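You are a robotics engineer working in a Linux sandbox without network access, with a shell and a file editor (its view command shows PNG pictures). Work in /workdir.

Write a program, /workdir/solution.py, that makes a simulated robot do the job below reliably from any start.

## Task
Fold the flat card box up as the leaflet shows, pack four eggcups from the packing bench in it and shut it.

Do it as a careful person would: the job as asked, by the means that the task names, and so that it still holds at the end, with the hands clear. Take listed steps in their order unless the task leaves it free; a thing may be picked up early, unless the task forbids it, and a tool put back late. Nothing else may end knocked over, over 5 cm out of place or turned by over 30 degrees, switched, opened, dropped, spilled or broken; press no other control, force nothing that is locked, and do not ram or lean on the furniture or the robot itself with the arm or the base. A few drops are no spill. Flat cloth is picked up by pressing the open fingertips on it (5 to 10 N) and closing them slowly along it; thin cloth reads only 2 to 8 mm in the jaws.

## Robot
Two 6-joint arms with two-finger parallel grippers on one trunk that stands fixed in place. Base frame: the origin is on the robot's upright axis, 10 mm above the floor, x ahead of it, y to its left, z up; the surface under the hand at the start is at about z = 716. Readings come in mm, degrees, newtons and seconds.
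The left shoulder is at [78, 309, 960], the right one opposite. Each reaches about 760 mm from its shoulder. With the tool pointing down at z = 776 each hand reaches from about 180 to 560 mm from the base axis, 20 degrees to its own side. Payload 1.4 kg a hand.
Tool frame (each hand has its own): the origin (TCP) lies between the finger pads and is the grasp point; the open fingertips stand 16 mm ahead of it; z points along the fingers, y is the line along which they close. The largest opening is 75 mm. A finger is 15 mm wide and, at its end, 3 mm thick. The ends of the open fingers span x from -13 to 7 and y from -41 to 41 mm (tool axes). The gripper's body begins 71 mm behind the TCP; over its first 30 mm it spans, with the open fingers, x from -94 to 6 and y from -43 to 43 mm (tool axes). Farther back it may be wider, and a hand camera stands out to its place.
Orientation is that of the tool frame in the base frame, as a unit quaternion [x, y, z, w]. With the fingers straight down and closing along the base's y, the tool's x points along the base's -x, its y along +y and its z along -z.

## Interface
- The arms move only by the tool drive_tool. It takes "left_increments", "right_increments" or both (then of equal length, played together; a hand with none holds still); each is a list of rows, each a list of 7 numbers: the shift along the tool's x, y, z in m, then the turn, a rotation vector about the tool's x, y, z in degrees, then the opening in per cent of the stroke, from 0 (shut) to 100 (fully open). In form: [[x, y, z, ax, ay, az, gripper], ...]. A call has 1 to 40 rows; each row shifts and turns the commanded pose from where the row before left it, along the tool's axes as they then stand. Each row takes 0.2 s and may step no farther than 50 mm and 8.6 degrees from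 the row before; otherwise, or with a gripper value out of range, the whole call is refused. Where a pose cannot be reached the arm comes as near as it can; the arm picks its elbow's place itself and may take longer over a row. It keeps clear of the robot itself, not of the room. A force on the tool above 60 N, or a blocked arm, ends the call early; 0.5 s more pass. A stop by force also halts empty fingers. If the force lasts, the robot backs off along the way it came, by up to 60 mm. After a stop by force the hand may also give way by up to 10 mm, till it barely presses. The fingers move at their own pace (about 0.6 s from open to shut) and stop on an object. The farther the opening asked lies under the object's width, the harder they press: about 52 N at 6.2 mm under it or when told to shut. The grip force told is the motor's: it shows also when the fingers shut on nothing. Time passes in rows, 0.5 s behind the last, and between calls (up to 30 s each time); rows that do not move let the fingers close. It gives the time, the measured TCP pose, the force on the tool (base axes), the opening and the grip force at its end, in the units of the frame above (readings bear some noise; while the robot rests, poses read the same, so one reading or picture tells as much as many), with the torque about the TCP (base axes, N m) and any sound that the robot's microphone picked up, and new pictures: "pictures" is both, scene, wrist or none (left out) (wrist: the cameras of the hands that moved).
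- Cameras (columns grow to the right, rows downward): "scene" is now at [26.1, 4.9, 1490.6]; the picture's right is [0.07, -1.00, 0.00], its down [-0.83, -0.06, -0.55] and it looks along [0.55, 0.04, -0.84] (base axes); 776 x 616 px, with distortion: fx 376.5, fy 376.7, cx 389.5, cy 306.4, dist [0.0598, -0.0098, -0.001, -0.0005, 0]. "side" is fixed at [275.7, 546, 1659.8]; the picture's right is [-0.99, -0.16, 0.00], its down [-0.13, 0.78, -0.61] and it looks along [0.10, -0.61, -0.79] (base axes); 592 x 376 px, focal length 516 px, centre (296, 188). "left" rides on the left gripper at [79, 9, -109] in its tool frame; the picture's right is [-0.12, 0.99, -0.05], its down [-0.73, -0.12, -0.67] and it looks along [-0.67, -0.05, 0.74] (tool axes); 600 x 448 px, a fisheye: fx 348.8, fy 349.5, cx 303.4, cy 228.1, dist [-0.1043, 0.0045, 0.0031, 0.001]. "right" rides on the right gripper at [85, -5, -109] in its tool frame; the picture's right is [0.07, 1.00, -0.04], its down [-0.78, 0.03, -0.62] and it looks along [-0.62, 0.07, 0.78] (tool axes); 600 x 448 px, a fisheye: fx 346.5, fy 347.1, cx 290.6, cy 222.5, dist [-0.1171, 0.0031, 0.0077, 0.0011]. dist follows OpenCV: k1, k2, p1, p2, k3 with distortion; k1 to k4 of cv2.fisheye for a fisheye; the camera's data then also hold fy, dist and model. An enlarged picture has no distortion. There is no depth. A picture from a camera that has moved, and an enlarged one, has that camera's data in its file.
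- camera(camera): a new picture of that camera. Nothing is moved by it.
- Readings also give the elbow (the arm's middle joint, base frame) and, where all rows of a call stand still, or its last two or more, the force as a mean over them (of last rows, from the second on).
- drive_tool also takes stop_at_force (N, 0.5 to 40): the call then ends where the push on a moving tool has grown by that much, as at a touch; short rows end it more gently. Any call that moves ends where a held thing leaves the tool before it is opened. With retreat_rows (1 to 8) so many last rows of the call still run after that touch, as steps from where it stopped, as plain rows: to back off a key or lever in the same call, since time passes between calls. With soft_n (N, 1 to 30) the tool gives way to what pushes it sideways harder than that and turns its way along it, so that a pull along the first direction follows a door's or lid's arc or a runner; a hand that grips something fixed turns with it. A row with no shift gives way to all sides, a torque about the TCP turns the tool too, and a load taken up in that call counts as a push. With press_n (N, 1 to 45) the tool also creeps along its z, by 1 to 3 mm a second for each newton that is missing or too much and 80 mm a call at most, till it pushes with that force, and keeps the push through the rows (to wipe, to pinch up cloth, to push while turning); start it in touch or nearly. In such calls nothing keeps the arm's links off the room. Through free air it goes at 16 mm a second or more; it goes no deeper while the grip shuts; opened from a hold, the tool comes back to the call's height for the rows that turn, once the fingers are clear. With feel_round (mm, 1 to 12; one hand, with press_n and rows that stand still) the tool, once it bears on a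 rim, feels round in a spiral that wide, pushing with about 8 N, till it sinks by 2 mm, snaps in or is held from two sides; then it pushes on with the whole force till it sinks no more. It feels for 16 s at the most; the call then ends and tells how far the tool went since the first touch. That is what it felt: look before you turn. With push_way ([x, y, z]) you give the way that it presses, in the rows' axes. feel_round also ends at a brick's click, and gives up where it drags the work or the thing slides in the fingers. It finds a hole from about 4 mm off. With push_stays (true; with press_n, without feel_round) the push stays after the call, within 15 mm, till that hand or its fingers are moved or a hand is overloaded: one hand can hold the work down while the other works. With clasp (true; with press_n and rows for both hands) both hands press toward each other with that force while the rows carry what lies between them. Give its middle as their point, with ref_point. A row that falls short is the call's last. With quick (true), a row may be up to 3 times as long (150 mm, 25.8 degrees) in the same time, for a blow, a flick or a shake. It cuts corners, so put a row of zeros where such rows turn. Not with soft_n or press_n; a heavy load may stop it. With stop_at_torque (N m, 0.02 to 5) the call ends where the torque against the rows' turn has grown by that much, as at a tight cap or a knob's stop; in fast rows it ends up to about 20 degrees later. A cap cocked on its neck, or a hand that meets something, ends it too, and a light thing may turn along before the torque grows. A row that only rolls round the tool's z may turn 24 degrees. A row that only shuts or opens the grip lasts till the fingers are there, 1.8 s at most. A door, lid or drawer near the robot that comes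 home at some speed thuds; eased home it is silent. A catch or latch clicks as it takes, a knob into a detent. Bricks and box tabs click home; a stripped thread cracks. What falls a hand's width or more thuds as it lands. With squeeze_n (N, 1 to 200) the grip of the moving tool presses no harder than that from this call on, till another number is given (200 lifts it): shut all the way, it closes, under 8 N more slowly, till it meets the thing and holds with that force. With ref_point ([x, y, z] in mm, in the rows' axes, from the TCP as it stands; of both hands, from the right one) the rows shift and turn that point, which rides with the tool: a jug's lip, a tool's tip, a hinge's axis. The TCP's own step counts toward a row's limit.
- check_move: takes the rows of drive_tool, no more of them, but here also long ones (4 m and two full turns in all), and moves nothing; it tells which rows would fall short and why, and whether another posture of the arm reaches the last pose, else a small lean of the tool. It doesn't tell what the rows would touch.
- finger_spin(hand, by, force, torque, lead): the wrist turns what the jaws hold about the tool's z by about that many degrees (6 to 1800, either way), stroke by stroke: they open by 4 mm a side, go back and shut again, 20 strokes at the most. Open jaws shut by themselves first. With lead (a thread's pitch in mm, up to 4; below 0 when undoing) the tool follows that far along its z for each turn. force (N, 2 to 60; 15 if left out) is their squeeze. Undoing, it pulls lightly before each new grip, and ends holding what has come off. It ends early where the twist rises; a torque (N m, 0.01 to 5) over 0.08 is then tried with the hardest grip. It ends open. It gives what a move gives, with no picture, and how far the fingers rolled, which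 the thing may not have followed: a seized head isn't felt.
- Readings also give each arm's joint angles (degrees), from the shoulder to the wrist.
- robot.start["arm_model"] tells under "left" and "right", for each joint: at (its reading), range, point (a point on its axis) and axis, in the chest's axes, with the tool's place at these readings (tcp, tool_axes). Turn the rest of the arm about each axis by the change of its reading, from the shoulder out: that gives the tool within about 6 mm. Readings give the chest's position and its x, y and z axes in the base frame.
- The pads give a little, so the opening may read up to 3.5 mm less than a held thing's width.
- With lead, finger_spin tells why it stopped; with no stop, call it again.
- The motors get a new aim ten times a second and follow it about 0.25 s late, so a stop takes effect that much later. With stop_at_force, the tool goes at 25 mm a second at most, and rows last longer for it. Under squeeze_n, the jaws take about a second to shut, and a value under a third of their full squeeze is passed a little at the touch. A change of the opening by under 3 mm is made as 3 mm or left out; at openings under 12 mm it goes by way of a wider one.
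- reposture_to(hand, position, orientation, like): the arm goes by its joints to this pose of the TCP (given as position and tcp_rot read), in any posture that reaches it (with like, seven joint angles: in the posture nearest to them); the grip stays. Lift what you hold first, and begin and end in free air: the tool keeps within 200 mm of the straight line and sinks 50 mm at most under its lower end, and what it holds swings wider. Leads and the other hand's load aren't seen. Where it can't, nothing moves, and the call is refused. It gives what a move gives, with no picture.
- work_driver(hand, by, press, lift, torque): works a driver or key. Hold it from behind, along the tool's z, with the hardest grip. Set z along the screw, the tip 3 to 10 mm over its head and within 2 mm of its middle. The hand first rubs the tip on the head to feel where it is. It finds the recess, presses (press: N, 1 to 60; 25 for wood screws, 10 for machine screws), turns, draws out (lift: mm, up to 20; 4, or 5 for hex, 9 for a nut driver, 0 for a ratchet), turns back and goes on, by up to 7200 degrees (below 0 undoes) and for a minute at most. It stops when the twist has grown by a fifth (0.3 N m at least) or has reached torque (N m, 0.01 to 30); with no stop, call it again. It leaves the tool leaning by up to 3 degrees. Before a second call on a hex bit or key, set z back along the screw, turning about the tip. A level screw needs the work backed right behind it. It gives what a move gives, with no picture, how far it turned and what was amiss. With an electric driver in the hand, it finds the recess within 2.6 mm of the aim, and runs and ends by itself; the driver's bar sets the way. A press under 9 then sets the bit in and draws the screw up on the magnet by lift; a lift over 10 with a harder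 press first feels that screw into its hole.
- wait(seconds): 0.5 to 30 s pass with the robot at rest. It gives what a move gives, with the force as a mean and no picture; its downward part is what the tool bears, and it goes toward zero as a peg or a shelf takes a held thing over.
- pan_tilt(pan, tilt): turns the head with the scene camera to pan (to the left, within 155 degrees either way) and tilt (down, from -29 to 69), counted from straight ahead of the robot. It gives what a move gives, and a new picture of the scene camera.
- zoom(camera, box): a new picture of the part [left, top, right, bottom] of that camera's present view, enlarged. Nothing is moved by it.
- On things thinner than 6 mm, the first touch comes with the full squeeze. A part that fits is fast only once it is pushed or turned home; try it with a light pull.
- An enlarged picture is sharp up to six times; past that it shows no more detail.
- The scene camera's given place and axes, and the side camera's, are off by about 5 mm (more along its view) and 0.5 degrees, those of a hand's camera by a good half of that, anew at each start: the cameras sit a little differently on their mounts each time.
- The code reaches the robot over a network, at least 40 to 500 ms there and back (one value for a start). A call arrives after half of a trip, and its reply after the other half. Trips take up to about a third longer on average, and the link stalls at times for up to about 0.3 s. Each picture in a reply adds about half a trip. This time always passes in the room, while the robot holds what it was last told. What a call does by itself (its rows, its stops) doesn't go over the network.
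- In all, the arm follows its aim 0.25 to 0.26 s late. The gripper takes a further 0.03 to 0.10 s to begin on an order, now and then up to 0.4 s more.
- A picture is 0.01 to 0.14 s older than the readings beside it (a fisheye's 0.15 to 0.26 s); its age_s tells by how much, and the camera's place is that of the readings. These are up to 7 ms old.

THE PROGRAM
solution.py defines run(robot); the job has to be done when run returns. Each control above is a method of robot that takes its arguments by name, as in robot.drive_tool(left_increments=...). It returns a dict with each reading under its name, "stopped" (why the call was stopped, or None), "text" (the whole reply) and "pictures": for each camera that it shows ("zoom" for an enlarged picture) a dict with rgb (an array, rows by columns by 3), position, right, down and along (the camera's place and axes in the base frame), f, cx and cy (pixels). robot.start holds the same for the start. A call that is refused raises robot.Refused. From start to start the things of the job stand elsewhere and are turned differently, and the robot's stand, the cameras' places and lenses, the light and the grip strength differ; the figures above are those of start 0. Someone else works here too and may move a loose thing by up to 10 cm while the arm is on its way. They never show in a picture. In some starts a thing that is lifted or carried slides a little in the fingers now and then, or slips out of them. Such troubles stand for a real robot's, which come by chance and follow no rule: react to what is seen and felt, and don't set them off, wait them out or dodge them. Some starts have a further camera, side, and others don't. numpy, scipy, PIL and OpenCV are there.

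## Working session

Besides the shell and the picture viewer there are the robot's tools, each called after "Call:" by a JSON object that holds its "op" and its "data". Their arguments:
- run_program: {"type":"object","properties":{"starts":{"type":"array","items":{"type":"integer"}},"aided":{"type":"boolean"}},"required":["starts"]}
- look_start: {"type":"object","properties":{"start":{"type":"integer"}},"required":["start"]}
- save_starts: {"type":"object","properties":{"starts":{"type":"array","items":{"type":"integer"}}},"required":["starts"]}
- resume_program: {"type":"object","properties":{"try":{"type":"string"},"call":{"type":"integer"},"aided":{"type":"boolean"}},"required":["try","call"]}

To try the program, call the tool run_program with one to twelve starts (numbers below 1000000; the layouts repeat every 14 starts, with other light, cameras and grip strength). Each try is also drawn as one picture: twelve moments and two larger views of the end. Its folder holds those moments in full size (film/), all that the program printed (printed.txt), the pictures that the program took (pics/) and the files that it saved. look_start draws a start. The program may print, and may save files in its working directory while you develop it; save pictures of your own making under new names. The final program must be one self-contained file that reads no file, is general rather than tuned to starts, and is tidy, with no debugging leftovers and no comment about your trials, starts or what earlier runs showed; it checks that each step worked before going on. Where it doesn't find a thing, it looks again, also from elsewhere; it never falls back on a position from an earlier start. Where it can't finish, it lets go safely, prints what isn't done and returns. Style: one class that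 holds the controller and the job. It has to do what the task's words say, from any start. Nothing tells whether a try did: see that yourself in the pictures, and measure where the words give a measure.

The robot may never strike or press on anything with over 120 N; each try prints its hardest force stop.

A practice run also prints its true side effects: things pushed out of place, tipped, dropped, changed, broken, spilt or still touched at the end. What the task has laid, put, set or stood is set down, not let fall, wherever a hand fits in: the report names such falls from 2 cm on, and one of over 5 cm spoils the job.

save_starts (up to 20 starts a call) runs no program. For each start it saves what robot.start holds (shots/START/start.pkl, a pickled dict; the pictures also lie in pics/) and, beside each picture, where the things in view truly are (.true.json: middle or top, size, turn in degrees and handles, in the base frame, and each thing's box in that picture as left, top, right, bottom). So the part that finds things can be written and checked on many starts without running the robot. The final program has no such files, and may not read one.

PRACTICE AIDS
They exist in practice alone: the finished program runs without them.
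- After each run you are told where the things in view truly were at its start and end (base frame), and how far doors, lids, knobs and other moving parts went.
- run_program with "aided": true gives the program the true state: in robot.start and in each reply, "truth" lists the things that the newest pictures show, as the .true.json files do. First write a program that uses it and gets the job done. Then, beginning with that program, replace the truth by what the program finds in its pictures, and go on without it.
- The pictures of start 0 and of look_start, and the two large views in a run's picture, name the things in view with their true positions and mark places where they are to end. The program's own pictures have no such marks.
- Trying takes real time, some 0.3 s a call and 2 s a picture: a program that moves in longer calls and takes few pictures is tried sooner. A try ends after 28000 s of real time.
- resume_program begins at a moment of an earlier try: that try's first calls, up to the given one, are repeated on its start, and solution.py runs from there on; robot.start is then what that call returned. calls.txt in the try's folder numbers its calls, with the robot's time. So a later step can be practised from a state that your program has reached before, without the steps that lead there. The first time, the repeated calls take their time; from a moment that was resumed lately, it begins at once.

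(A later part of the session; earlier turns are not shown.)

```bash
cd /workdir && cat src/a_base.py src/c_move.py
```

```text
"""Fold a flat mailer box as its leaflet shows, pack four eggcups in it and shut it.

Lengths are in mm, angles in degrees, forces in N.  The box frame has its origin on the bench under the
middle of the box's floor, X across the box (away from the robot), Y toward the front wall and Z up.
"""
import re
from collections import namedtuple
from contextlib import suppress
from itertools import product

import cv2
import numpy as np
from scipy.ndimage import map_coordinates
from scipy.spatial.distance import cdist
from scipy.spatial.transform import Rotation

EX, EY, EZ = np.eye(3)
HANDS = ("left", "right")
OTHER = {"left": "right", "right": "left"}

# The arms.
JOINTS = [0, 1, 3, 4, 5, 6]                              # the readings that belong to real joints
STIFFNESS = np.radians([80, 80, 80, 10, 10, 10]) * 1000  # N mm per degree
FLEX = np.array([0.03, 0.03, 0.06, 0.45, 0.55, 0.55]) / 1000  # degrees per N mm that the readings don't show
GIVE = (22.0, 183.0)                                     # the most that a joint and the tool are made to give way
LAG = np.array([0.2, 0.7, 0.45, 0.3, 0.33, 0.3])         # how far friction keeps a joint behind its aim
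SLACK = (np.r_[LAG, np.zeros(12)],                       # friction, sag and the aim's offset, with their doubt
         np.diag(np.r_[LAG / 2, LAG / 2, 4, 4, 4, 0.5, 0.5, 0.5] ** 2))
TIP = np.array([0.0, 0.0, 16.0])                         # between the fingertips, in the tool frame
STROKE = 75.0
SAFE = 75.0                                              # the height at which a hand clears all things
ALOFT = 90.0                                             # how high an eggcup is carried
PRESS = 35.0                                             # how hard the fingers bear on the bench to prise an edge up
MOMENT = 145.0                                           # N mm that bend a crease
KEEP = 0.55                                              # the share of a bend that a crease keeps
CUP_HEIGHT, CUP_RADIUS = 34.0, 25.5

# A place on a hand's way: fingertips, tool axes, opening, and the force and torque to be exerted there.
FREE = np.zeros(6)
Way = namedtuple("Way", "point axes grip force", defaults=(None, FREE))

# The flat blank.  Each panel: parent, a point of its crease, the crease's direction and its outline.
THICK = 3.0
PANELS = {
    "floor": (None, (0, 0), (1, 0), [(-81.5, -86.5), (81.5, -86.5), (81.5, 86.5), (-81.5, 86.5)]),
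    "front": ("floor", (0, 86.5), (1, 0), [(-82, 86.5), (82, 86.5), (82, 138), (-82, 138)]),
    "rim": ("front", (0, 138), (1, 0), [(-78.5, 138), (78.5, 138), (78.5, 144.5), (-78.5, 144.5)]),
    "inner": ("rim", (0, 144.5), (1, 0), [(-78.5, 144.5), (78.5, 144.5), (75.3, 191.4), (61, 191.4), (59.5, 194.2),
                                          (29, 194.2), (27.5, 191.4), (-27.5, 191.4), (-29, 194.2),
                                          (-59.5, 194.2), (-61, 191.4), (-75.3, 191.4)]),
    "back": ("floor", (0, -86.5), (-1, 0), [(81, -86.5), (-81, -86.5), (-81, -137), (81, -137)]),
    "lid": ("back", (0, -137), (-1, 0), [(76.7, -137), (-76.7, -137), (-76.7, -299), (76.7, -299)]),
    "flap": ("lid", (0, -299), (-1, 0), [(71, -299), (-71, -299), (-60, -339), (60, -339)]),
}
for _name, _s in (("far", 1), ("near", -1)):
    for _part, _parent, _pivot, _axis, _outline in (
            ("side", "floor", (81.5, 0), (0, -_s), [(81.5, 83), (81.5, -83), (131.7, -83), (131.7, 83)]),
            ("front ear", _name + " side", (107, 83), (1, 0),
             [(84, 83), (129.7, 83), (129.7, 122), (119.7, 141.4), (84, 141.4)]),
            ("back ear", _name + " side", (107, -83), (-1, 0),
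             [(129.7, -83), (84, -83), (84, -141), (119.5, -141), (129.7, -121.5)]),
            ("wing", "lid", (77, -216), (0, -_s), [(77, -143), (77, -290.5), (118.6, -273.7), (118.6, -189),
                                                   (103, -161), (94, -151), (86, -145.5)])):
        PANELS[f"{_name} {_part}"] = (_parent, (_s * _pivot[0], _pivot[1]), _axis,
                                      [(_s * x, y) for x, y in _outline][::_s])
RAISED = 11                                              # the angle from which on a finger gets behind a panel
CREASES = list(PANELS)[1:]
FLAPS = {"far side": (0, 50.2), "near side": (180, 50.2), "far wing": (0, 41.6), "near wing": (180, 41.6),
         "inner": (90, 53.4), "flap": (-90, 40.0)}       # which way the free panels point, and their widths
SLOTS = [[(s * x, y) for x, y in [(26.5, 76.5), (26.5, 81.2), (62.2, 81.2), (62.2, 76.5)]][::s] for s in (1, -1)]

MAP_ORIGIN = np.array([120.0, -850.0])                   # the corner of the view of the bench from above
PLACES = np.mgrid[280:720:6, -60:560:6].reshape(2, -1).T  # where an eggcup might be stood

# Where each unknown stands in the estimate.
ARM = {"left": np.arange(0, 45), "right": np.arange(45, 90)}
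MOUNT = {"left": np.arange(90, 96), "right": np.arange(96, 102), "scene": np.arange(102, 108)}
BOX = np.arange(108, 112)                                # x, y, the bench's height, the turn
FOLD = {name: 112 + i for i, name in enumerate(CREASES)}
JITTER = 112 + len(CREASES) + np.arange(6)               # what is amiss with one picture's pose alone
UNKNOWNS = JITTER[-1] + 1


def unit(v):
    v = np.asarray(v, float)
    return v / np.maximum(np.linalg.norm(v, axis=-1, keepdims=True), 1e-12)


def skew(v):
    return np.array([[0, -v[2], v[1]], [v[2], 0, -v[0]], [-v[1], v[0], 0]])


def turn(vector):
    """The rotation matrix of a rotation vector."""
    angle = float(np.sqrt(np.dot(vector, vector)))
    if angle < 1e-9:
        return np.eye(3)
    k, t = skew(np.asarray(vector) / angle), np.radians(angle)
    return np.eye(3) + np.sin(t) * k + (1 - np.cos(t)) * k @ k


def turn_vector(matrix):
    return np.degrees(Rotation.from_matrix(matrix).as_rotvec())


def heading(angle):
    return np.array([np.cos(np.radians(angle)), np.sin(np.radians(angle)), 0.0])


def bearing(v):
    return float(np.degrees(np.arctan2(v[1], v[0])))


def down(yaw, lean=0.0, toward=0.0):
    """Tool axes: fingers down with the camera looking along yaw, then leant so that they point toward a bearing."""
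    return turn(lean * heading(toward - 90)) @ turn(yaw * EZ) @ np.diag([-1.0, 1.0, -1.0])


def project(picture, local):
    """The pixels of points that are given in a camera's own axes."""
    x, y, z = np.moveaxis(np.asarray(local, float), -1, 0)
    k = picture.get("dist")
    if picture.get("model") == "fisheye":
        r = np.hypot(x, y) + 1e-9
        t = np.minimum(np.arctan2(r, z), 1.5)
        s = t * (1 + k[0] * t ** 2 + k[1] * t ** 4 + k[2] * t ** 6 + k[3] * t ** 8) / r
        x, y = x * s, y * s
    else:
        x, y = x / np.maximum(z, 1e-3), y / np.maximum(z, 1e-3)
        if k is not None:
            r = np.minimum(x * x + y * y, 3)
            s = 1 + k[0] * r + k[1] * r ** 2 + k[4] * r ** 3
            x, y = (x * s + 2 * k[2] * x * y + k[3] * (r + 2 * x * x),
                    y * s + 2 * k[3] * x * y + k[2] * (r + 2 * y * y))
    return np.stack([picture["f"] * x + picture["cx"], picture.get("fy", picture["f"]) * y + picture["cy"]], -1)


def sample(image, pixels):
    """An image's values at pixels; NaN outside it."""
    at = [pixels[..., 1], pixels[..., 0]]
    if image.ndim == 2:
        return map_coordinates(image, at, order=1, cval=np.nan)
    return np.stack([map_coordinates(image[..., i], at, order=1, cval=np.nan) for i in range(image.shape[2])], -1)


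def branch(name):
    """A panel and all that hang on it."""
    return [name] + [leaf for child in CREASES if PANELS[child][0] == name for leaf in branch(child)]


def chart():
    """A map of the flat blank with two pixels to the mm that holds each panel's number, or -1."""
    image = np.full((1400, 600), -1, np.int32)
    for i, outline in [*enumerate(panel[3] for panel in PANELS.values()), *((-1, slot) for slot in SLOTS)]:
        cv2.fillPoly(image, [np.int32(np.round(2 * np.add(outline, (150, 350))))], i)
    return image


def panel_at(points, image=chart()):
    column, row = np.clip(np.round(2 * (points[..., :2] + (150, 350))), 0, (599, 1399)).astype(int).T
    return image[row, column]


def edge_samples(name):
    """Points along a flat panel's edges, the way out of it at each, and the crease that lies there, or -1."""
    points, outs = [], []
    for outline in [PANELS[name][3]] + (SLOTS if name == "floor" else []):
        corners = np.array([(*p, THICK / 2) for p in outline])
        for a, b in zip(corners, np.roll(corners, -1, 0)):
            length = np.linalg.norm(b - a)
            for t in np.linspace(3, length - 3, int(length / 6)) if length > 8 else []:
                points.append(a + t * unit(b - a))
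                outs.append(np.cross(unit(b - a), EZ))
    points, outs = np.array(points), np.array(outs)
    beyond = panel_at(points + outs)
    return points, outs, np.where(beyond < 0, -1, np.maximum(beyond, list(PANELS).index(name)) - 1)


EDGES = {name: edge_samples(name) for name in PANELS if name != "rim"}


class BoxPacker:
    """The controller of two soft arms, an estimate of arms, cameras and box, and the job itself."""

    def __init__(self, robot):
        self.robot = robot
        self.reply = robot.start
        self.model = {}
        for hand in HANDS:
            m, chest = robot.start["arm_model"][hand], np.array(robot.start["chest position"])
            self.model[hand] = dict(
                at=np.array(m["at"])[JOINTS], range=np.array(m["range"])[JOINTS],
                point=np.array(m["point"])[JOINTS] + chest, axis=unit(np.array(m["axis"])[JOINTS]),
                tcp=np.array(m["tcp"]) + chest, axes=Rotation.from_matrix(np.array(m["tool_axes"]).T).as_matrix())
            self.model[hand]["range"][2, 0] = 20                         # the elbow stays bent
        spread = np.full(UNKNOWNS, 0.01)
        for hand in HANDS:
            spread[ARM[hand]] = ([2, 2, 2, 3, 3, 3] + [0.1, 0.15, 0.8]   # each joint's offset, and the sag of three
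                                 + [6.0] * 3 + [0.5] * 3 + ([1.0] * 3 + [0.3] * 3) * 5)  # each link's shift and turn
            spread[MOUNT[hand]] = [3.0] * 3 + [0.3] * 3
        spread[MOUNT["scene"]] = [5, 5, 10, 0.5, 0.5, 0.5]
        spread[BOX] = [100, 100, 15, 30]
        self.state, self.doubt = np.zeros(UNKNOWNS), np.diag(spread ** 2)
        self.state[BOX] = (450, -150, 724, 0)
        self.goal, self.aim, self.force = {}, {}, {}                     # the joints' goal, the pose told, the load
        self.lead = {hand: np.zeros(6) for hand in HANDS}                # which way each joint last turned
        self.slack = {hand: SLACK for hand in HANDS}
        self.cups, self.laden, self.clicks = [], False, 0
        self.grip = {hand: min(STROKE, self.reply[hand + "_opening"]) for hand in HANDS}
        for hand in HANDS:
            self.settle(hand)

    # ------------------------------------------------------------------ motion

    def play(self, tracks, **options):
        """Drives the hands along steps of (joint angles, opening, force), leading friction and load by the aim."""
        for hand, other in OTHER.items():
            if other not in tracks and self.force[other][2] < -10:      # a hand that holds braces against the other
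                tracks = {**tracks, other: [(self.goal[other], self.grip[other],
                                             np.r_[-0.85 * force[:2], self.force[other][2:]])
                                            for _, _, force in tracks[hand]]}
        rows = [(i, row) for i, step in enumerate(zip(*tracks.values())) for row in self.rows(dict(zip(tracks, step)))]
        for first in range(0, len(rows), 40):
            self.call("drive_tool", **options,
                      **{hand + "_increments": [row[hand] for _, row in rows[first:first + 40]] for hand in tracks})
            trouble = self.reply["stopped"] or next((key for key in self.reply if "out of reach" in key), None)
            if trouble:
                for hand in sorted(tracks, key=lambda hand: -self.force[hand][2]):
                    self.settle(hand)
                if "held thing" not in trouble:
                    raise RuntimeError(f"a move was cut short: {trouble}")
                done = rows[min(first + int(re.search(r"\d+", trouble)[0]), len(rows)) - 1][0]
                return self.play({hand: track[done + 1:] or track[-1:] for hand, track in tracks.items()}, **options)

    def settle(self, hand):
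        """Tells a hand to be where it is, so that it bears no load and its aim is known."""
        self.aim[hand], self.goal[hand], self.force[hand] = self.read_pose(hand), self.joints(hand), FREE
        with suppress(self.robot.Refused):
            self.call("reposture_to", hand=hand, position=self.reply[hand + "_position"],
                      orientation=self.reply[hand + "_tcp_rot"], like=self.reply[hand + "_joint angles"])

    def rows(self, step):
        """The robot's rows that take the hands on to a step."""
        moves = {}
        for hand, (q, grip, force) in step.items():
            self.lead[hand] = np.clip(self.lead[hand] + 12 * (q - self.goal[hand]), -1, 1)
            self.goal[hand], self.grip[hand], self.force[hand] = q, grip, force
            told = q + self.slack_slopes(hand, q) @ self.slack[hand][0] + self.give(hand, q, force)
            told = np.clip(told, *(self.model[hand]["range"] + (3, -3)).T)
            (start, was), self.aim[hand] = self.aim[hand], self.chain(hand, told)[:2]
            moves[hand] = (was.T @ (self.aim[hand][0] - start), turn_vector(was.T @ self.aim[hand][1]))
        parts = 1 + int(np.max(np.linalg.norm(list(moves.values()), axis=2) / (49, 8.5)))
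        return [{hand: np.r_[shift @ turn(spin * i / parts) / parts / 1000, spin / parts,
                             100 * self.grip[hand] / STROKE].tolist() for hand, (shift, spin) in moves.items()}
                for i in range(parts)]

    def give(self, hand, q, force):
        """How far the joints' aims must lie beyond them for the hand to exert a force."""
        levers = self.levers(hand, q)
        give = levers @ force / STIFFNESS
        give /= max(1, np.abs(give).max() / GIVE[0], np.linalg.norm(np.radians(give) @ levers[:, :3]) / GIVE[1])
        return give * (1 + FLEX * STIFFNESS)

    def call(self, control, **arguments):
        reply = getattr(self.robot, control)(**arguments)
        self.clicks += "".join(re.findall(r"heard.*", reply["text"])).count("click")
        if "left_position" in reply:
            self.reply = reply
        return reply

    def move(self, ways, pace=20.0, **options):
        """Takes the hands through their lists of ways in straight lines, in step, by pace mm a row."""
        tracks = {hand: [] for hand in ways}
        last = {hand: Way(*self.tip(hand, self.goal[hand]), self.grip[hand], self.force[hand]) for hand in ways}
        for k in range(max(len(w) for w in ways.values())):
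            ahead = {hand: w[min(k, len(w) - 1)] for hand, w in ways.items()}
            spins = {hand: turn_vector(last[hand].axes.T @ way.axes) for hand, way in ahead.items()}
            parts = 1 + int(max(max(np.linalg.norm(way.point - last[hand].point) / pace,
                                    np.linalg.norm(spins[hand]) / min(7.0, pace)) for hand, way in ahead.items()))
            for hand, way in ahead.items():
                old, q = last[hand], tracks[hand][-1][0] if tracks[hand] else self.goal[hand]
                way = way._replace(grip=old.grip if way.grip is None else way.grip)
                for t in np.arange(1, parts + 1) / parts:
                    q, miss = self.solve(hand, old.point + t * (way.point - old.point),
                                         old.axes @ turn(t * spins[hand]), q)
                    if miss > 3:
                        raise RuntimeError(f"the {hand} hand cannot reach {way.point.round()}")
                    tracks[hand].append((q, way.grip, old.force + t * (way.force - old.force)))
                last[hand] = way
        self.play(tracks, **options)

    def swing(self, hand, way):
        """Takes a hand through free air by its joints, without letting it dip."""
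        start, (end, miss) = self.goal[hand], self.solve(hand, way.point, way.axes)
        if miss > 3:
            raise RuntimeError(f"the {hand} hand cannot reach {way.point.round()}")
        path = np.linspace(start, end, 3 + int(np.abs((end - start) / [4, 4, 5, 6, 6, 7]).max()))
        poses = [self.tip(hand, q) for q in path]
        heights = np.array([point[2] - self.hang(axes) for point, axes in poses])
        lifts = np.maximum(np.linspace(heights[0], heights[-1], len(path)) - heights, 0)
        self.play({hand: [(self.solve(hand, point + lift * EZ, axes, q)[0],
                           self.grip[hand] if way.grip is None else way.grip, FREE)
                          for q, (point, axes), lift in zip(path, poses, lifts)][1:]})
        self.gauge_slack(hand)

    def slack_slopes(self, hand, q):
        """How the joints' shortfall in free air grows with their friction, their sag and the aim's offset."""
        _, _, points, pivots, _ = self.chain(hand, q)
        twists = np.vstack([np.radians(np.cross(pivots, (400, 0, 760) - points)).T, pivots.T])
        return np.hstack([np.diag(self.lead[hand]), np.eye(6), np.linalg.inv(twists)])

    def gauge_slack(self, hand):
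        """Learns from the shortfall that a move through free air has left."""
        q, (slack, doubt) = self.goal[hand], self.slack[hand]
        slopes, scatter = self.slack_slopes(hand, q), np.linalg.inv(self.levers(hand, q).T) * np.repeat((30, 0.15), 3)
        gain = doubt @ slopes.T @ np.linalg.inv(slopes @ doubt @ slopes.T + scatter @ scatter.T + 0.02 * np.eye(6))
        self.slack[hand] = (slack + gain @ (self.strain(hand) - slopes @ slack),
                            doubt - gain @ slopes @ doubt + SLACK[1] / 400)
```

```bash
cd /workdir && cat src/f_job.py
```

```text
    # ------------------------------------------------------------------ the job

    def calibrate(self, hand, spots):
        """Learns an arm's errors from pictures of the flat blank, taken over these spots in various postures."""
        side, obstacles, chance = -1 if hand == "left" else 1, self.obstacles(), np.random.default_rng(0)
        self.retire(OTHER[hand])
        for x, y in spots:
            for _ in range(60):
                toward = side * chance.uniform(0, 130)
                axes = down(toward + chance.uniform(-80, 80), chance.uniform(10, 45), toward)
                way = self.way((x, y, SAFE), axes, STROKE)
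                if self.margin(hand, [way], obstacles) > 10:
                    self.swing(hand, way)
                    self.fit(self.shoot(hand))
                    break

    def glances(self):
        """Pictures from the head, turned one way after another, with both hands out of view."""
        self.let_go()
        for head in ((0, 62), (15, 55), (-20, 55)):
            self.scene = self.shoot("scene", head=head)
            yield self.scene

    def seek_box(self):
        """Finds the box anywhere on the bench."""
        for picture in self.glances():
            self.find_box(picture)
            self.find_box(picture)
            if self.fit(picture)[0] and self.fit(self.overview())[0]:
                return
        raise RuntimeError("the box is not to be seen")

    def seek_cups(self):
        """Finds the four eggcups, and stands up one that has fallen over."""
        for _ in range(4):
            for picture in self.glances():
                self.cups = self.find_cups(picture)[:4]
                if len(self.cups) == 4:
                    return
            self.cups = self.find_cups(next(self.glances()))
            near = self.find_fallen_cup(self.scene, np.array([450, 140, self.state[BOX[2]] + CUP_RADIUS]), 310)[0]
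            close = self.shoot("scene", np.tile(self.pixels(self.scene, near), 2) + (-75, -60, 75, 60))
            middle, mouth, score = self.find_fallen_cup(close, near, 80)
            log("   seek", near, middle, mouth, score)  # DEV
            if score < 0.5:
                break
            room = np.min([cdist(PLACES, self.obstacles()[:, :2]).min(1),
                           *(PLACES @ normal[:2] - offset for normal, offset in self.edges)], 0)
            place = PLACES[np.argmax(np.minimum(room, 100) - np.abs(self.reach(PLACES) - 410) / 2)]
            self.stand_up(middle, mouth, np.r_[place, self.state[BOX[2]]])
        raise RuntimeError("four upright eggcups are not to be seen")

    def look(self, folds={}, *pictures):
        """Measures the box; if it is not where it was, looks again with the hands away, and then everywhere."""
        if not self.measure([self.overview(), *pictures], folds):
            self.let_go()
            folds = {"back": self.state[FOLD["back"]], **folds}
            if not self.measure([self.overview(), *pictures], folds):
                self.seek_box()
                self.measure([self.overview(), *pictures], folds)

    def get_ready(self):
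        """find the things and stand the eggcups aside"""
        self.seek_box()
        self.cups = self.find_cups(self.scene)[:4]
        self.gauge_mount("right")
        self.calibrate("right", [(0, -60), (60, 0), (-80, 20), (-80, -80), (0, -160), (60, -80)])
        self.calibrate("left", [(0, 180), (60, 180), (-60, 180), (-40, 100)])
        picture = next(self.glances())
        self.look()
        self.edges = [self.find_edge(picture, 0, np.array([300, 80, 0]), 0.25),
                      self.find_edge(picture, -90, np.array([520, 300, 0]), 0.6)]
        self.paper = self.find_paper(picture)
        self.home = np.array([np.clip(self.paper[np.abs(self.paper[:, 1] + 75) < 285, 0].min() - 175, 370, 398), -5, 0])
        self.seek_cups()
        self.clear_cups()

    def reach(self, places):
        """How far places on the bench are from the left shoulder."""
        return np.linalg.norm(places - self.model["left"]["point"][0, :2], axis=1)

    def fetch_blank(self):
        """slide the blank between the hands"""
        name = "far side" if self.spot(81, -50)[0] < 505 else "near side"
        for least in (RAISED, 46):
            self.break_crease(name, least)
        self.shift(self.home)

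    def gauge_arms(self):
        """gauge the arms over the blank"""
        for hand, spots in (("right", [(0, -300), (-60, -220), (80, -220), (90, -60), (90, 60), (0, 60), (-90, 60),
                                       (-90, -60), (0, -140), (0, -300)]),
                            ("left", [(0, 160), (-90, 100), (-90, -20), (0, -160), (90, -60), (90, 60), (90, 120),
                                      (0, 60), (0, -80), (0, 160)])):
            self.retire(OTHER[hand])
            self.gauge_mount(hand)
            self.calibrate(hand, spots)
        self.forget(np.r_[np.arange(BOX[0]), BOX[2]], 0)

    def unfitness(self, places):
        """How bad places are for eggcups: in the way of box or hands, near the leaflet or an edge, or far off."""
        x, y = (places - self.home[:2]).T
        depths = [0 * x, np.minimum(np.interp(y, (40, 90), (225, 200)) - x, 365 - y)]
        for *middle, angle in np.linspace(self.state[BOX[[0, 1, 3]]], self.home, 6)[1:]:
            x, y = ((places - middle) @ turn(angle * EZ)[:2, :2]).T
            depths.append(np.minimum(175 - np.abs(x), 240 - y))
        reach = self.reach(places)
        return (np.max(depths, 0) + np.maximum(70 - cdist(places, self.paper).min(1), 0)
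                + 5 * sum(np.maximum(offset + 50 - places @ normal[:2], 0) for normal, offset in self.edges)
                + np.maximum(reach - 625, 0) + np.abs(reach - 350) / 100)

    def clear_cups(self):
        """Stands the eggcups on a free part of the bench, as far as they are not there."""
        for _ in range(12):
            feet, unfitness = np.array(self.cups)[:, :2], self.unfitness(PLACES)
            for i in np.argsort(-feet[:, 0]):
                costs = unfitness + 2 * np.maximum(78 - cdist(PLACES, np.delete(feet, i, 0)).min(1), 0)
                if self.unfitness(feet)[i] > costs.min() + 15:
                    break
            else:
                return
            place = np.r_[PLACES[costs.argmin()], self.state[BOX[2]]]
            if self.carry(self.cups.pop(i), place):
                self.cups.append(place)
            else:
                self.seek_cups()
        raise RuntimeError("no room could be cleared on the bench")

    def shift(self, place, slack=1.0):
        """Slides the box to a place (x, y, turn), unless it is there."""
        for again in range(5):
            if (np.abs(self.state[BOX[[0, 1, 3]]] - place) < (slack + again / 4) * np.array([8, 12, 3])).all():
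                return
            self.let_go()
            self.drag(place)
            self.retire("right")
            self.look({name: self.state[FOLD[name]] for name in ("near side", "far side")
                       if 40 < self.state[FOLD[name]] < 75})
        raise RuntimeError("the box does not slide to its place")

    def let_go(self):
        """Sets down what is held and takes the hands away, the one that presses harder last."""
        for hand in sorted(HANDS, key=lambda hand: -self.force[hand][2]):
            way, opening = self.here(hand), self.reply[hand + "_opening"]
            if self.laden and hand == "left":
                self.move({hand: [way._replace(point=np.r_[way.point[:2], self.state[BOX[2]] + 18])]}, 6)
                self.laden = False
            if opening > way.grip + 1:
                self.move({hand: [self.here(hand)._replace(force=share * way.force) for share in (0.7, 0.4, 0)]})
                self.move({hand: [self.here(hand)._replace(grip=min(STROKE, opening + 15))] * 3}, squeeze_n=200)
            self.retire(hand)

    def fold(self, hand, name, least, folds, act, pin=None):
        """Repeats an act, with the other hand holding at pin, until the pictures show a crease's least angle."""
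        for again in range(5):
            if self.state[FOLD[name]] >= least * (1 - 0.025 * max(0, again - 1)):
                return
            if again == 4:
                raise RuntimeError(f"the {name} does not stay folded")
            try:
                if pin:
                    self.pin(OTHER[hand], *pin)
                act(again)
            except RuntimeError as trouble:
                print(f"While folding the {name}: {trouble}")
                self.let_go()
            self.look(folds, *[self.view(hand, name, folds)] if name != "back" else [])

    def view(self, hand, name, folds):
        """A hand's picture of a panel from above and, if it can be had, from outside; the hand then goes away."""
        def sight(option):
            return down(*option) @ (-0.33, 0, 0.94)

        def hover(option):
            return [self.way(target - 250 * sight(option) + down(*option) @ (-82, 0, 125), down(*option), STROKE)]

        out = heading(FLAPS[name][0]) if name in FLAPS else np.zeros(3)
        target = self.card(name, (*np.mean(PANELS[name][3], 0), 0), **folds)[0] * (1, 1, 0) - 15 * out + 15 * EZ
        ahead = bearing(self.spot(*target) - self.model[hand]["point"][0]) - self.state[BOX[3]]
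        options = product(ahead + np.arange(-100, 101, 25), (0, 12, 24, 36), (ahead - 60, ahead, ahead + 60))
        options = sorted(options, key=lambda option: np.linalg.norm(sight(option) + EZ + 0.4 * out))
        self.rise(hand, 90)
        self.swing(hand, *hover(self.choose(hand, options, hover, 6)))
        picture = self.shoot(hand)
        self.retire(hand)
        return picture

    def side_stands(self):
        """Tells whether there is a side to slide the box by."""
        return max(self.state[FOLD["near side"]], self.state[FOLD["far side"]]) > 44

    def survey(self):
        """Takes the hands away and puts the eggcups and the box back if they have been moved."""
        self.seek_cups()
        self.look()
        self.clear_cups()
        if self.side_stands():
            self.shift(self.home, 2)
        self.retire("left")

    def pin(self, hand, x, y):
        """Has one hand hold the box down, unless it does so."""
        if self.force[hand][2] > -20 or np.linalg.norm(self.here(hand).point - self.spot(x, y)) > 20:
            self.survey()
            self.hold(hand, x, y)

    def inset(self, x, y):
        """How far a point of the box frame lies within the bench's near edge."""
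        normal, offset = self.edges[0]
        return self.spot(x, y) @ normal - offset

    def break_crease(self, name, least=RAISED):
        """Raises a flat panel's edge so far that a finger can get behind it."""
        def act(again):
            ledge = self.inset(*crease + FLAPS[name][1] * heading(FLAPS[name][0])[:2])
            if -6 < ledge < 18 and self.side_stands():                   # a finger would pinch the bench's edge
                self.shift(self.state[BOX[[0, 1, 3]]] + (27 - ledge, 0, 0))
            if self.inset(*crease) > 17:
                self.let_go()
                self.prise(hand, name, crease, again)
            elif self.state[FOLD[name]] < RAISED:
                self.lift(hand, name)
            else:
                self.bend(hand, name, 108)

        x, y = PANELS[name][1]
        y = {"inner": 138, "far side": -70, "near side": -40, "far wing": -230, "near wing": -230}.get(name, y)
        hand, crease = "left" if y > 0 else "right", (x or np.clip(55 - self.inset(0, y), 0, 40), y)
        self.fold(hand, name, least, {name: least + 13}, act)

    def break_creases(self):
        """lift the blank's edges off the bench"""
        for name in ("inner", "far side", "far wing", "flap", "near side", "near wing"):
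            self.shift(self.home, 1.8)
            self.break_crease(name)

    def raise_sides(self):
        """raise the sides"""
        for side in ("far", "near"):
            name = side + " side"
            self.shift(self.home, 1.5)
            self.break_crease(name)
            self.fold("right", name, 86, {name: 90, side + " front ear": -28, side + " back ear": -28},
                      lambda again: self.bend("right", name, 150 + 3 * again, 11 + 2 * again, 10))

    def tuck_ears(self):
        """tuck the ears in"""
        for hand, end, along, pin in (("right", "back", -1, (10, 30)), ("left", "front", 1, (-8, -18))):
            self.shift(self.home, 1.8)
            for side, across in (("far", 1), ("near", -1)):
                name = f"{side} {end} ear"
                self.fold(hand, name, 72, {side + " side": 87, name: 85},
                          lambda again: self.tuck(hand, across, along), pin)

    def fold_front(self):
        """raise the front wall and roll the inner wall into its slots"""
        def act(again):
            if self.state[FOLD["rim"]] + self.state[FOLD["inner"]] < 43:
                self.raise_front("left")
            else:
                self.crease_hem("left")

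        pin, hem = (-8, -18), [FOLD[name] for name in ("front", "rim", "inner")]
        if not self.clicks:
            self.look()
            self.shift(self.home, 1.8)
            self.fold("left", "front", 35, {"front": 47, "inner": self.state[FOLD["inner"]]}, act, pin)
            self.fold("left", "inner", 38, {"front": 47, "inner": 48}, lambda again: self.crease_hem("left"), pin)
            self.pin("right", *pin)
            self.forget(hem, 6, (52, 35, 70))                            # how it stands if it springs open again
            self.roll_hem()
            self.latch_hem()
        if not self.clicks:
            raise RuntimeError("the tabs have not clicked into their slots")
        self.forget(hem + [FOLD[side + part] for side in ("far", "near") for part in (" side", " front ear")], 1, 90)

    def lift_lid(self):
        """raise the lid off the bench"""
        self.let_go()
        self.look({"back": 9})
        self.fold("right", "back", 6, {"back": 17}, lambda again: self.swing_back(25), (0, 5))

    def fold_back(self):
        """fold the back wall"""
        if self.inset(0, 0) < 80:
            self.home[:2] = min(435, self.edges[0][1] + 100), -15
            self.shift(self.home)
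        self.break_crease("flap")
        self.pin("left", 0, 5)
        self.swing_back(0)
        self.retire("right")
        self.look({"back": 7})

    def fold_lid(self):
        """fold the lid's wings and flap"""
        for name in ("far wing", "near wing", "flap"):
            self.break_crease(name)
        for name in ("far wing", "near wing"):
            self.fold("right", name, 91, {name: 95}, lambda again: self.bend("right", name, 165, 6, 0.5 + again))
        self.fold("right", "flap", 45, {"flap": 58}, lambda again: self.bend("right", "flap", 105))

    def pack(self):
        """set the four eggcups in the box"""
        for _ in range(9):
            self.seek_cups()
            self.look()
            self.cups.sort(key=lambda cup: (self.packed(cup), cup[0]))
            if self.packed(self.cups[0]):
                return
            cup = self.cups.pop(0)
            self.carry(cup, max((self.spot(x, y, THICK) for x in (36, -36) for y in (-37, 31)),
                                key=lambda spot: min(60, *(np.linalg.norm(spot - other) for other in self.cups))))
        raise RuntimeError("not all eggcups stand in the box")

    def is_shut(self):
        """Finds how far the lid has come over or sprung back; tells whether it is shut."""
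        self.let_go()
        lid = [FOLD["back"], FOLD["lid"], FOLD["flap"]]
        ajar, over = [self.state[lid], (33, 4, 60), (45, 22, 60), (50, 45, 60)], [(88, 80, 80), (88, 94, 85)]
        for _ in range(2):
            picture, state, doubt, fits = self.overview(), self.state, self.doubt, []
            in_sight = any(map(self.packed, self.find_cups(picture, self.spot(0, 0), 110, 0.3)))
            for folds in ajar if in_sight else over:
                self.state, self.doubt = state.copy(), doubt.copy()
                self.forget(lid, 5, folds)
                self.forget(BOX[[0, 1, 3]], (8, 8, 3))
                found, sought = self.fit(picture)
                fits.append((found / max(sought, 1), self.state, self.doubt))
                log("   lid", folds, found, sought, self.state[[FOLD["back"], FOLD["lid"], FOLD["flap"]]])  # DEV
            share, self.state, self.doubt = max(fits, key=lambda fit: fit[0])
            if share:
                return self.state[FOLD["back"]] + self.state[FOLD["lid"]] > 173
            self.seek_box()
        raise RuntimeError("the lid is not to be seen")

    def shut(self):
        """shut the lid"""
        if not self.is_shut():
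            self.shift(self.home, 2.5)
            self.bring_lid()
            self.tuck_flap()
            if not self.is_shut():
                raise RuntimeError("the lid does not stay shut")

    def attempt(self, step):
        """Does a step of the job, starting it afresh after a trouble; tells whether it is done."""
        for _ in range(3):
            try:
                step()
                return True
            except Exception as trouble:
                print(f"While trying to {step.__doc__}: {trouble}")
                with suppress(Exception):
                    self.let_go()
        return False

    def work(self):
        """Does the steps in their order, and says which are not done if one fails."""
        steps = [self.get_ready, self.fetch_blank, self.gauge_arms, self.break_creases, self.raise_sides,
                 self.tuck_ears, self.fold_front, self.fold_back, self.fold_lid, self.lift_lid, self.pack, self.shut]
        while steps and self.attempt(steps[0]):
            steps.pop(0)
        print("Not done: " + "; ".join(step.__doc__ for step in steps) if steps else "The box is packed and shut.")
```

```bash
cd /workdir && sed -n 1,330p src/e_act.py
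```

```text
    # ------------------------------------------------------------------ ways of the hands

    def way(self, point, axes, grip=None, force=(0, 0, 0), at=(0, 0, 0)):
        """A way that is given in the box frame; the force acts at an offset from the fingertips' middle."""
        box = turn(self.state[BOX[3]] * EZ)
        return Way(self.spot(*point), box @ axes, grip, np.r_[box @ force, box @ np.cross(at, force)])

    def local(self, point):
        """A point of the room in the box frame."""
        return turn(-self.state[BOX[3]] * EZ) @ (point - self.state[BOX[:3]])

    def obstacles(self):
        """Small balls that cover the rims of the eggcups and the edges of the box."""
        balls = [(*cup + 18 * heading(angle) + 27 * EZ, 8) for cup in self.cups for angle in range(0, 360, 45)]
        for corners in self.corners():
            for a, b in zip(corners, np.roll(corners, 1, 0)):
                balls += [(*p, THICK / 2) for p in np.linspace(a, b, 2 + int(np.linalg.norm(b - a) / 12))]
        return np.array(balls)

    def margin(self, hand, ways, obstacles, other=None, least=-np.inf):
        """The least room that an arm has at these ways, in its joints and from all that is about it."""
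        if other is None:
            other = self.balls(OTHER[hand], self.goal[OTHER[hand]], self.grip[OTHER[hand]])
        q, room = None, np.inf
        for way in ways:
            q, miss = self.solve(hand, way.point, way.axes, q, self.true_pose)
            if miss > 0.2:
                return -10 - 15 * miss
            grip = self.grip[hand] if way.grip is None else way.grip
            balls, true = (self.balls(hand, q, grip, pose) for pose in (None, self.true_pose(hand, q)))
            trunk = self.trunk_gap(balls)
            if way.force[2] < -20:                                       # the robot keeps the aim clear of itself too
                trunk = min(trunk, self.trunk_gap(self.balls(hand, q + self.give(hand, q, way.force), 50)) - 20)
            body = np.delete(true, [0, 1, 2, 9, 10, 11], 0)
            rooms = np.array([1.2 * np.abs(self.model[hand]["range"] - q[:, None]).min() - 6, 0.6 * (q[2] - 24),
                              (body[:, 2] - body[:, 3]).min() - self.state[BOX[2]] + 4, self.gap(body, obstacles) + 6,
                              min(trunk, 79) / 2 - 3, self.gap(balls, other) / 2 - 3])
            self.rooms = np.minimum(rooms, self.rooms if room < np.inf else rooms)  # DEV
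            room = min(room, -4 * np.log(np.exp(-rooms / 4).sum()))
            if room <= least:
                break
        return room

    def choose(self, hand, options, ways, ample=15, other=None):
        """The first option whose ways leave the arm ample room, or else the one that leaves it the most."""
        obstacles, best, most = self.obstacles(), None, -np.inf
        for option in options:
            room = self.margin(hand, ways(option), obstacles, other, most)
            if room > most:
                best, most = option, room
            if room > ample:
                break
        return best

    def here(self, hand):
        """The way that a hand was last sent to."""
        return Way(*self.tip(hand, self.goal[hand]), self.grip[hand], self.force[hand])

    def above(self, way, height=SAFE):
        """The way straight over another at which the whole hand is so high over the bench."""
        level = max(way.point[2], self.state[BOX[2]] + height + self.hang(way.axes))
        return way._replace(point=np.r_[way.point[:2], level], force=FREE)

    def rise(self, hand, height=SAFE):
        """Takes the load off a hand and lifts it clear."""
        way = self.here(hand)
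        if way.force.any() or way.point[2] < self.above(way, height).point[2] - 3:
            self.move({hand: [way._replace(force=way.force / 2), way._replace(force=FREE), self.above(way, height)]})

    def visit(self, hand, way, height=SAFE):
        """Takes a hand up, over and down to a way."""
        self.rise(hand, height)
        self.swing(hand, self.above(way, height))
        self.move({hand: [way]})
        self.check_arrival(hand)

    def check_arrival(self, hand):
        if np.linalg.norm(self.tip(hand)[0] - self.here(hand).point) > 22:
            raise RuntimeError(f"the {hand} hand is held up")

    def retire(self, hand):
        """Takes a hand out of the other's way and out of the head's view."""
        side = 1 if hand == "left" else -1
        way = Way(np.array([200, side * 560, self.state[BOX[2]] + 230]), down(side * 60))
        if np.linalg.norm(self.here(hand).point - way.point) > 50:
            self.rise(hand)
            self.swing(hand, way)

    def hold(self, hand, x, y, ways=()):
        """Pins the card to the bench with shut fingers, at or ahead of a spot, clear of the other hand's ways."""
        def fingers(option, z=THICK + 3, press=0.0):
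            shift, lean, toward = option
            return self.way((x, y + shift, z), down(toward - 75 * side, lean, toward), 0, (0, 0, -press))

        side, x = -1 if hand == "left" else 1, max(x, 25 - self.inset(0, y))
        ahead = bearing(self.spot(x, y) - self.model[hand]["point"][0]) - self.state[BOX[3]]
        other = [self.balls(OTHER[hand], self.solve(OTHER[hand], *way[:2])[0], way.grip) for way in ways]
        options = product((0, 25, 50, 75, 110) if ways else (0,), (35, 43, 50, 56), (70 * side, 90 * side, ahead))
        option = self.choose(hand, sorted(options, key=lambda o: o[0] + (o[1] - 35) ** 2 / 6),
                             lambda o: [fingers(o, press=28)], 2, np.vstack(other) if ways else None)
        for again in range(2):
            self.visit(hand, fingers(option, 15))
            self.move({hand: [fingers(option, press=press) for press in (0, 5, 14, 28)]}, 6)
            if y < -100:
                self.forget([FOLD["back"], FOLD["lid"]], 2, 0)
            if self.measure([self.overview()], {}) or again:
                return
            self.survey()

    # ------------------------------------------------------------------ creases

    def finger(self, point, axes, grip, side, force=(0, 0, 0)):
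        """The way that puts the lowest corner of the pad on a side at a point of the box frame."""
        at = axes[:, 1] * np.sign(axes[:, 1] @ side) * grip / 2 - axes[:, 0] * np.clip(60 * axes[2, 0], -7, 6)
        return self.way(point - at, axes, grip, force, at)

    def stance(self, name, roll):
        """Tool axes with the right hand's pads along a crease, and the place on it to work at; the left hand holds."""
        def placed(option):
            flip, tilt, along = option
            axes = turn(roll * heading(out + 90)) @ down(ahead - flip, tilt, ahead)
            return axes, np.r_[crease, 0] + along * heading(ahead)

        def ways(option):
            axes, foot = placed(option)
            return [self.finger(foot + u * heading(out) + z * EZ, axes, 60, heading(out)) for u, z in
                    ((width + 8, 0), (width + 8, SAFE), (20, SAFE), (20, 20), (-15, 38), (-0.7 * width, 15))]

        self.survey()
        crease, (out, width) = PANELS[name][1], FLAPS[name]
        ahead = (out + 90) % 180
        option = self.choose("right", [(flip, tilt, along) for tilt in (30, 20, 40, 10) for flip in (0, 180)
                                       for along in (-15, -35, 10)], ways, 8)
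        self.hold("left", -25 * heading(out)[0], 5 if "side" in name else -185, ways(option))
        return placed(option)

    def prise(self, hand, name, crease, again):
        """Pinches a panel's edge against a finger that stands behind its crease, and rolls it up."""
        def jaws(option, angle, spare=None, press=0.0, share=1.0, lift=0.0):
            flip, tilt, along = option
            span = (back + width * heading(angle)[0]) * heading(out) + (width * heading(angle)[1] - THICK) * EZ
            grip = min(STROKE, np.linalg.norm(span) + (spare or 0))
            slope, yaw = np.degrees(np.arcsin(unit(span)[2])), out + 90 * flip
            axes = turn(slope * heading(out - 90)) @ down(yaw, tilt, yaw)
            foot = np.r_[crease, THICK + lift + 7 * np.sin(np.radians(tilt))] + along * heading(out + 90)
            return self.way(foot - back * heading(out) + grip / 2 * unit(span), axes, 0 if spare is None else grip,
                            -press * (EZ + 0.04 * (spare is None) * heading(out)), -share * span / 2)

        (out, width), flat = FLAPS[name], self.state[FOLD[name]] < RAISED
        width *= heading(self.state[FOLD[name]])[0]
        back, squeeze = (14, (18, 16, 20, 15)[again]) if flat else (67 - width, 8)
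        options = [(f, t, a) for t in (0, 5, 10) for f in (1, -1) for a in np.roll((0, -25, 25), again)]
        option = self.choose(hand, options, lambda o: [jaws(o, 0, 8, PRESS, 0.5, 15), jaws(o, 42, 8)], -1)
        most = next((angle for angle in range(50 if flat else 70, 30, -4)
                     if self.solve(hand, *jaws(option, angle + 4, 0)[:2])[1] < 2.5), 30)
        self.visit(hand, jaws(option, 10, 12, lift=40))
        trials = () if not flat else (7, 17, 29) if again else (25,)     # each lets the next take the edge deeper
        for top in (*trials, most):
            self.move({hand: [jaws(option, 0, 12, lift=22 if flat else 42)]})
            if not self.measure([self.shoot(hand)], {}):
                raise RuntimeError("the box is not where it was")
            self.move({hand: [jaws(option, -1, 12, press, 0) for press in (0, 2, 4, 5, 7)]
                       + [jaws(option, -1, 12, k * PRESS, 0.5 * k) for k in np.linspace(0.3, 1, 6)]}, 5)
            self.move({hand: [jaws(option, -1, None, PRESS, 0.5)] * 6}, squeeze_n=squeeze)
            self.pad("pinched", hand, crease, out)
            self.move({hand: [jaws(option, angle, None, np.clip(51 - 0.6 * angle, 24, PRESS), min(1, 0.8 + angle / 6))
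                              for angle in np.r_[-1:2:0.6, 2:top:2.2, [top] * (1 + top // 7 if flat else 40)]]})
            self.pad("a %d" % top, hand, crease, out)
            held = self.reply[hand + "_opening"] > width - 10
            home = ([jaws(option, angle, None, PRESS) for angle in np.linspace(top, 0.4 * top, 8)] if top in trials
                    else [jaws(option, k * top, 2, 24) for k in (0.95, 0.85, 0.7, 0.55)])
            self.move({hand: home + [jaws(option, top / 3, 12, press) for press in (24, 24, 12, 0, 0)]
                       + [jaws(option, top / 3, 12, lift=6)]})
            if not held:
                break
            self.state[FOLD[name]] = max(self.state[FOLD[name]], top / 2 - 5)
        self.move({hand: [self.here(hand)]}, squeeze_n=200)

    def lift(self, hand, name):
        """Lifts a flat panel that stands out over the bench's edge from below."""
        def pad(angle, share=0.0, push=0.0, off=0.0):
            c, s = heading(angle)[:2]
            along, across = c * heading(out) + s * EZ, c * EZ - s * heading(out)
            return self.finger(foot + width * along + off * heading(out) + 15 * axes[:, 2], axes, STROKE,
                               heading(out), share * MOMENT / width * across - push * along)

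        out, width = FLAPS[name]
        crease = PANELS[name][1]  # DEV
        axes, foot = self.stance(name, 22)
        self.visit(hand, pad(0, off=15))
        self.move({hand: [pad(0, 0, push) for push in (0, 3)]
                   + [pad(a, min(1, a / 15), np.interp(a, (20, 50), (6.5, 0))) for a in range(0, 56, 5)]}, 8)
        self.pad("lifted", hand, crease, out)
        self.move({hand: [pad(angle, angle / 25 - 1) for angle in range(50, 24, -5)] + [pad(25, off=20)]}, 8)

    def bend(self, hand, name, top, press=0.0, dwell=0):
        """Pushes a raised panel over to the angle top and lets it come back slowly."""
        (out, width), start = FLAPS[name], self.state[FOLD[name]]
        crease = PANELS[name][1]  # DEV
        axes, foot = self.stance(name, 0)
        reach = width - 12

        def pad(angle, torque=0.0, off=0.0, press=0.0):
            c, s = heading(angle)[:2]
            if angle <= 90:
                u, z = width * c + THICK / 2, max(4, width * s - 12 - 5 * c)
                force = np.array([-1 - 0.2 * c, 0]) / (width * max(s, 0.55))
            else:
                u, z, force = reach * c + THICK / 2 * s, reach * s + THICK / 2 * (1 - c), np.array([-s, c]) / reach
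            push = (torque * force[0] - 0.6 * s * press) * heading(out) + (torque * force[1] - press) * EZ
            return self.finger(foot + (u + off) * heading(out) + z * EZ, axes, 50, heading(out),
                               push + 0.3 * abs(push[0]) * EY)           # toward the holding hand, not to turn the box

        self.visit(hand, pad(start, off=9))
        torque = MOMENT
        self.move({hand: [pad(start, k * torque) for k in (0, 0.3, 0.6, 0.8)]
                   + [pad(a, torque) for a in np.linspace(start, 105, 20)]}, 8)
        for _ in range(3):
            self.pad("torque %.0f" % torque, hand, crease, out)
            behind = (self.local(self.tip(hand)[0]) - self.local(pad(105).point)) @ heading(out)
            if behind < 4:
                break
            torque += 0.12 * min(behind, 10) * reach
            self.move({hand: [pad(105, torque)] * 2})
        self.move({hand: [pad(a, torque) for a in np.arange(110, top, 6)]
                   + [pad(top, torque, press=k * press) for k in (0, 0.5, 1)]}, 8)
        if dwell:
            self.call("wait", seconds=dwell)
        self.pad("bent", hand, crease, out)
        self.move({hand: [pad(top * (KEEP + k * (1 - KEEP)), torque * max(k, 0))
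                          for k in np.arange(1, -0.25, -0.1)]}, 8)
        self.pad("off", hand, crease, out)
        self.rise(hand)

    def tuck(self, hand, across, along, top=157):
        """One finger takes an ear round its crease, low down at first; then the other backs the side from outside."""
        ear = ("far" if across > 0 else "near") + (" front ear" if along > 0 else " back ear")
        start, out, ahead = np.clip(self.state[FOLD[ear]], -48, -40), across * EX, along * EY
        crease = 80 * out + 83 * ahead

        def jaws(tilt, angle, push=0.0, off=0.0):
            c, s = heading(angle)[:2]
            low = np.interp(angle, (-30, 5, 40, 70), (0, 1, 1, 0))
            inner = 4 - 40 * s + 5 * c + off
            grip = max(0, np.interp(angle, (110, top), (22, 1)) - inner) * np.interp(angle, (45, 70), (0, 1))
            axes = down((28 * low * across - 90) * along, tilt, -90 * along)
            point = crease + inner * out + (40 * c + 5 * s + 15 - 7 * low) * ahead + (20 - 11 * low) * EZ
            push *= np.interp(angle, (130, top), (1, 0))
            return self.finger(point, axes, grip, -out, -push * (c * out + s * ahead))

        tilt = self.choose(hand, (40, 33, 47),
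                           lambda t: [self.above(jaws(t, start, off=20)), jaws(t, 5), jaws(t, 40), jaws(t, top)], 6)
        self.visit(hand, jaws(tilt, start, off=20))
        self.move({hand: [jaws(tilt, a, 0.7) for a in np.linspace(start, 30, 8)]}, 10)
        self.pad('30', hand, crease[:2], 90 - 90 * across, -1)
        self.check_arrival(hand)
        self.move({hand: [jaws(tilt, a, 1) for a in np.linspace(38, top, 16)]}, 10)
        self.call("wait", seconds=4)
        self.pad("top", hand, crease[:2], 90 - 90 * across, -1)
        self.move({hand: [jaws(tilt, a, (a - 80) / (top - 80)) for a in np.linspace(top, 75, 9)]}, 10)
        self.pad("off", hand, crease[:2], 90 - 90 * across, -1)
        self.rise(hand)

    def card(self, name, point, **folds):
        """Where a point of the flat blank would be in the box frame with these folds, and its panel's axes."""
        state = self.state.copy()
        state[BOX], state[[FOLD[crease] for crease in folds]] = 0, list(folds.values())
        axes, shift = self.frames(state)[name]
        return axes @ point + shift, axes

    def hem(self, front, roll):
        """The outside of the front wall and the inner wall: the ridge between them, and the axes of each."""
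        rim = np.interp(roll, (20, 50, 140, 180), (2, 12, 18, 85))
        ridge, inner = self.card("inner", (0, 144.5, 0), front=front, rim=rim, inner=roll - rim)
        return ridge, turn(front * EX), inner

    def raise_front(self, hand):
        """Shut fingers wedge under the inner wall's edge and push the front wall upright."""
        def wedge(tilt, front, share=1.0, off=0.0):
            ridge, _, inner = self.hem(front, 8 + 32 * share)
            return self.finger(ridge + 34 * inner[:, 1] + off * EY, turn(-35 * EX) @ down(0, tilt, 0), 0, -EY,
                               share * MOMENT / 90 * unit([0, -1, 0.9 - front / 70]))

        tilt = self.choose(hand, (10, 20, 30), lambda t: [wedge(t, 0), wedge(t, 85)], 6)
        self.visit(hand, wedge(tilt, 0, 0, 25))
        self.move({hand: [wedge(tilt, front, min(1, front / 10)) for front in range(0, 86, 5)]}, 8)
        self.call("wait", seconds=6)
        self.pad("up", hand, (0, 86.5), 90, -1)
        self.move({hand: [wedge(tilt, 35 + 50 * k, k) for k in np.linspace(1, 0, 8)]}, 10)
        self.pad("off", hand, (0, 86.5), 90, -1)

    def crease_hem(self, hand):
        """The jaws take the inner wall by its faces, raise the front wall by it if need be, and break its crease."""
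        def jaws(tilt, front, roll, grip, torques=(0, 0), depth=22):
            ridge, _, inner = self.hem(front, roll)
            force = np.cross(EX, ridge - 86.5 * EY) * MOMENT * (torques[0] - torques[1]) / 58 ** 2
            way = self.way(ridge + inner @ [0, depth, THICK / 2], turn((front + roll - 90) * EX) @ down(0, tilt, 0),
                           grip, force, -depth * inner[:, 1])
            return way._replace(force=way.force + np.r_[0, 0, 0, MOMENT * torques[1] * heading(self.state[BOX[3]])])

        front, roll = self.state[FOLD["front"]], self.state[FOLD["rim"]] + self.state[FOLD["inner"]]
        grip = 70 if front > 20 else 40
        tilt = self.choose(hand, (10, 20, 30), lambda t: [jaws(t, front, roll, grip), jaws(t, 26, 96, 0)], 6)
        self.visit(hand, jaws(tilt, front, roll, grip, depth=65), 130)
        self.move({hand: [jaws(tilt, front, roll, grip)] + [jaws(tilt, front, roll, 0)] * 4}, 10)
        self.pad("pinch", hand, (0, 86.5), 90, -1)
        if front < 35:
            self.move({hand: [jaws(tilt, front + 10, roll, 0, (0.8, 0)), jaws(tilt, 84, 26, 0, (0.8, -0.6))]}, 6)
            self.call("wait", seconds=6)
            self.pad("up", hand, (0, 86.5), 90, -1)
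            self.move({hand: [jaws(tilt, 50, 50, 0)]}, 6)
        self.move({hand: [jaws(tilt, 38, 55, 0, (0, 0.7)), jaws(tilt, 26, 96, 0, (-0.2, 0.6))]}, 6)
        self.call("wait", seconds=5)
        self.pad("broken", hand, (0, 86.5), 90, -1)
        self.move({hand: [jaws(tilt, 45, 55, 0), jaws(tilt, 64, 44, 0, (0.3, -0.1))]}, 6)
        self.pad("up", hand, (0, 86.5), 90, -1)
        self.move({hand: [jaws(tilt, 45, 55, grip) for grip in (0, 60, 60, 60)]
                   + [jaws(tilt, 45, 55, 60, depth=70)]}, 8)
        self.pad("off", hand, (0, 86.5), 90, -1)

    def roll_hem(self):
        """One finger backs the front wall, the other rolls the inner wall over the ears; then the jaws pinch both."""
        stages = np.array([(44, 74, 60, 12), (62, 85, 54, 0), (72, 95, 38, 0), (72, 112, 24, 0), (76, 140, 8, 0)])

        def jaws(stage, off=0.0):
            front, roll, lean, gap = (np.interp(stage, range(len(stages)), v) for v in stages.T)
            ridge, wall, inner = self.hem(front, roll)
            point, across = ridge + 33 * inner[:, 1], turn(-lean * EX) @ EY
            force = np.interp(roll, (60, 115), (0, 0.7)) * MOMENT / 33 * inner[:, 2]
            force += max(0, MOMENT * (front - 45) / 43 - np.cross(point - 86.5 * EY, force)[0]) / 46 * wall[:, 2]
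```

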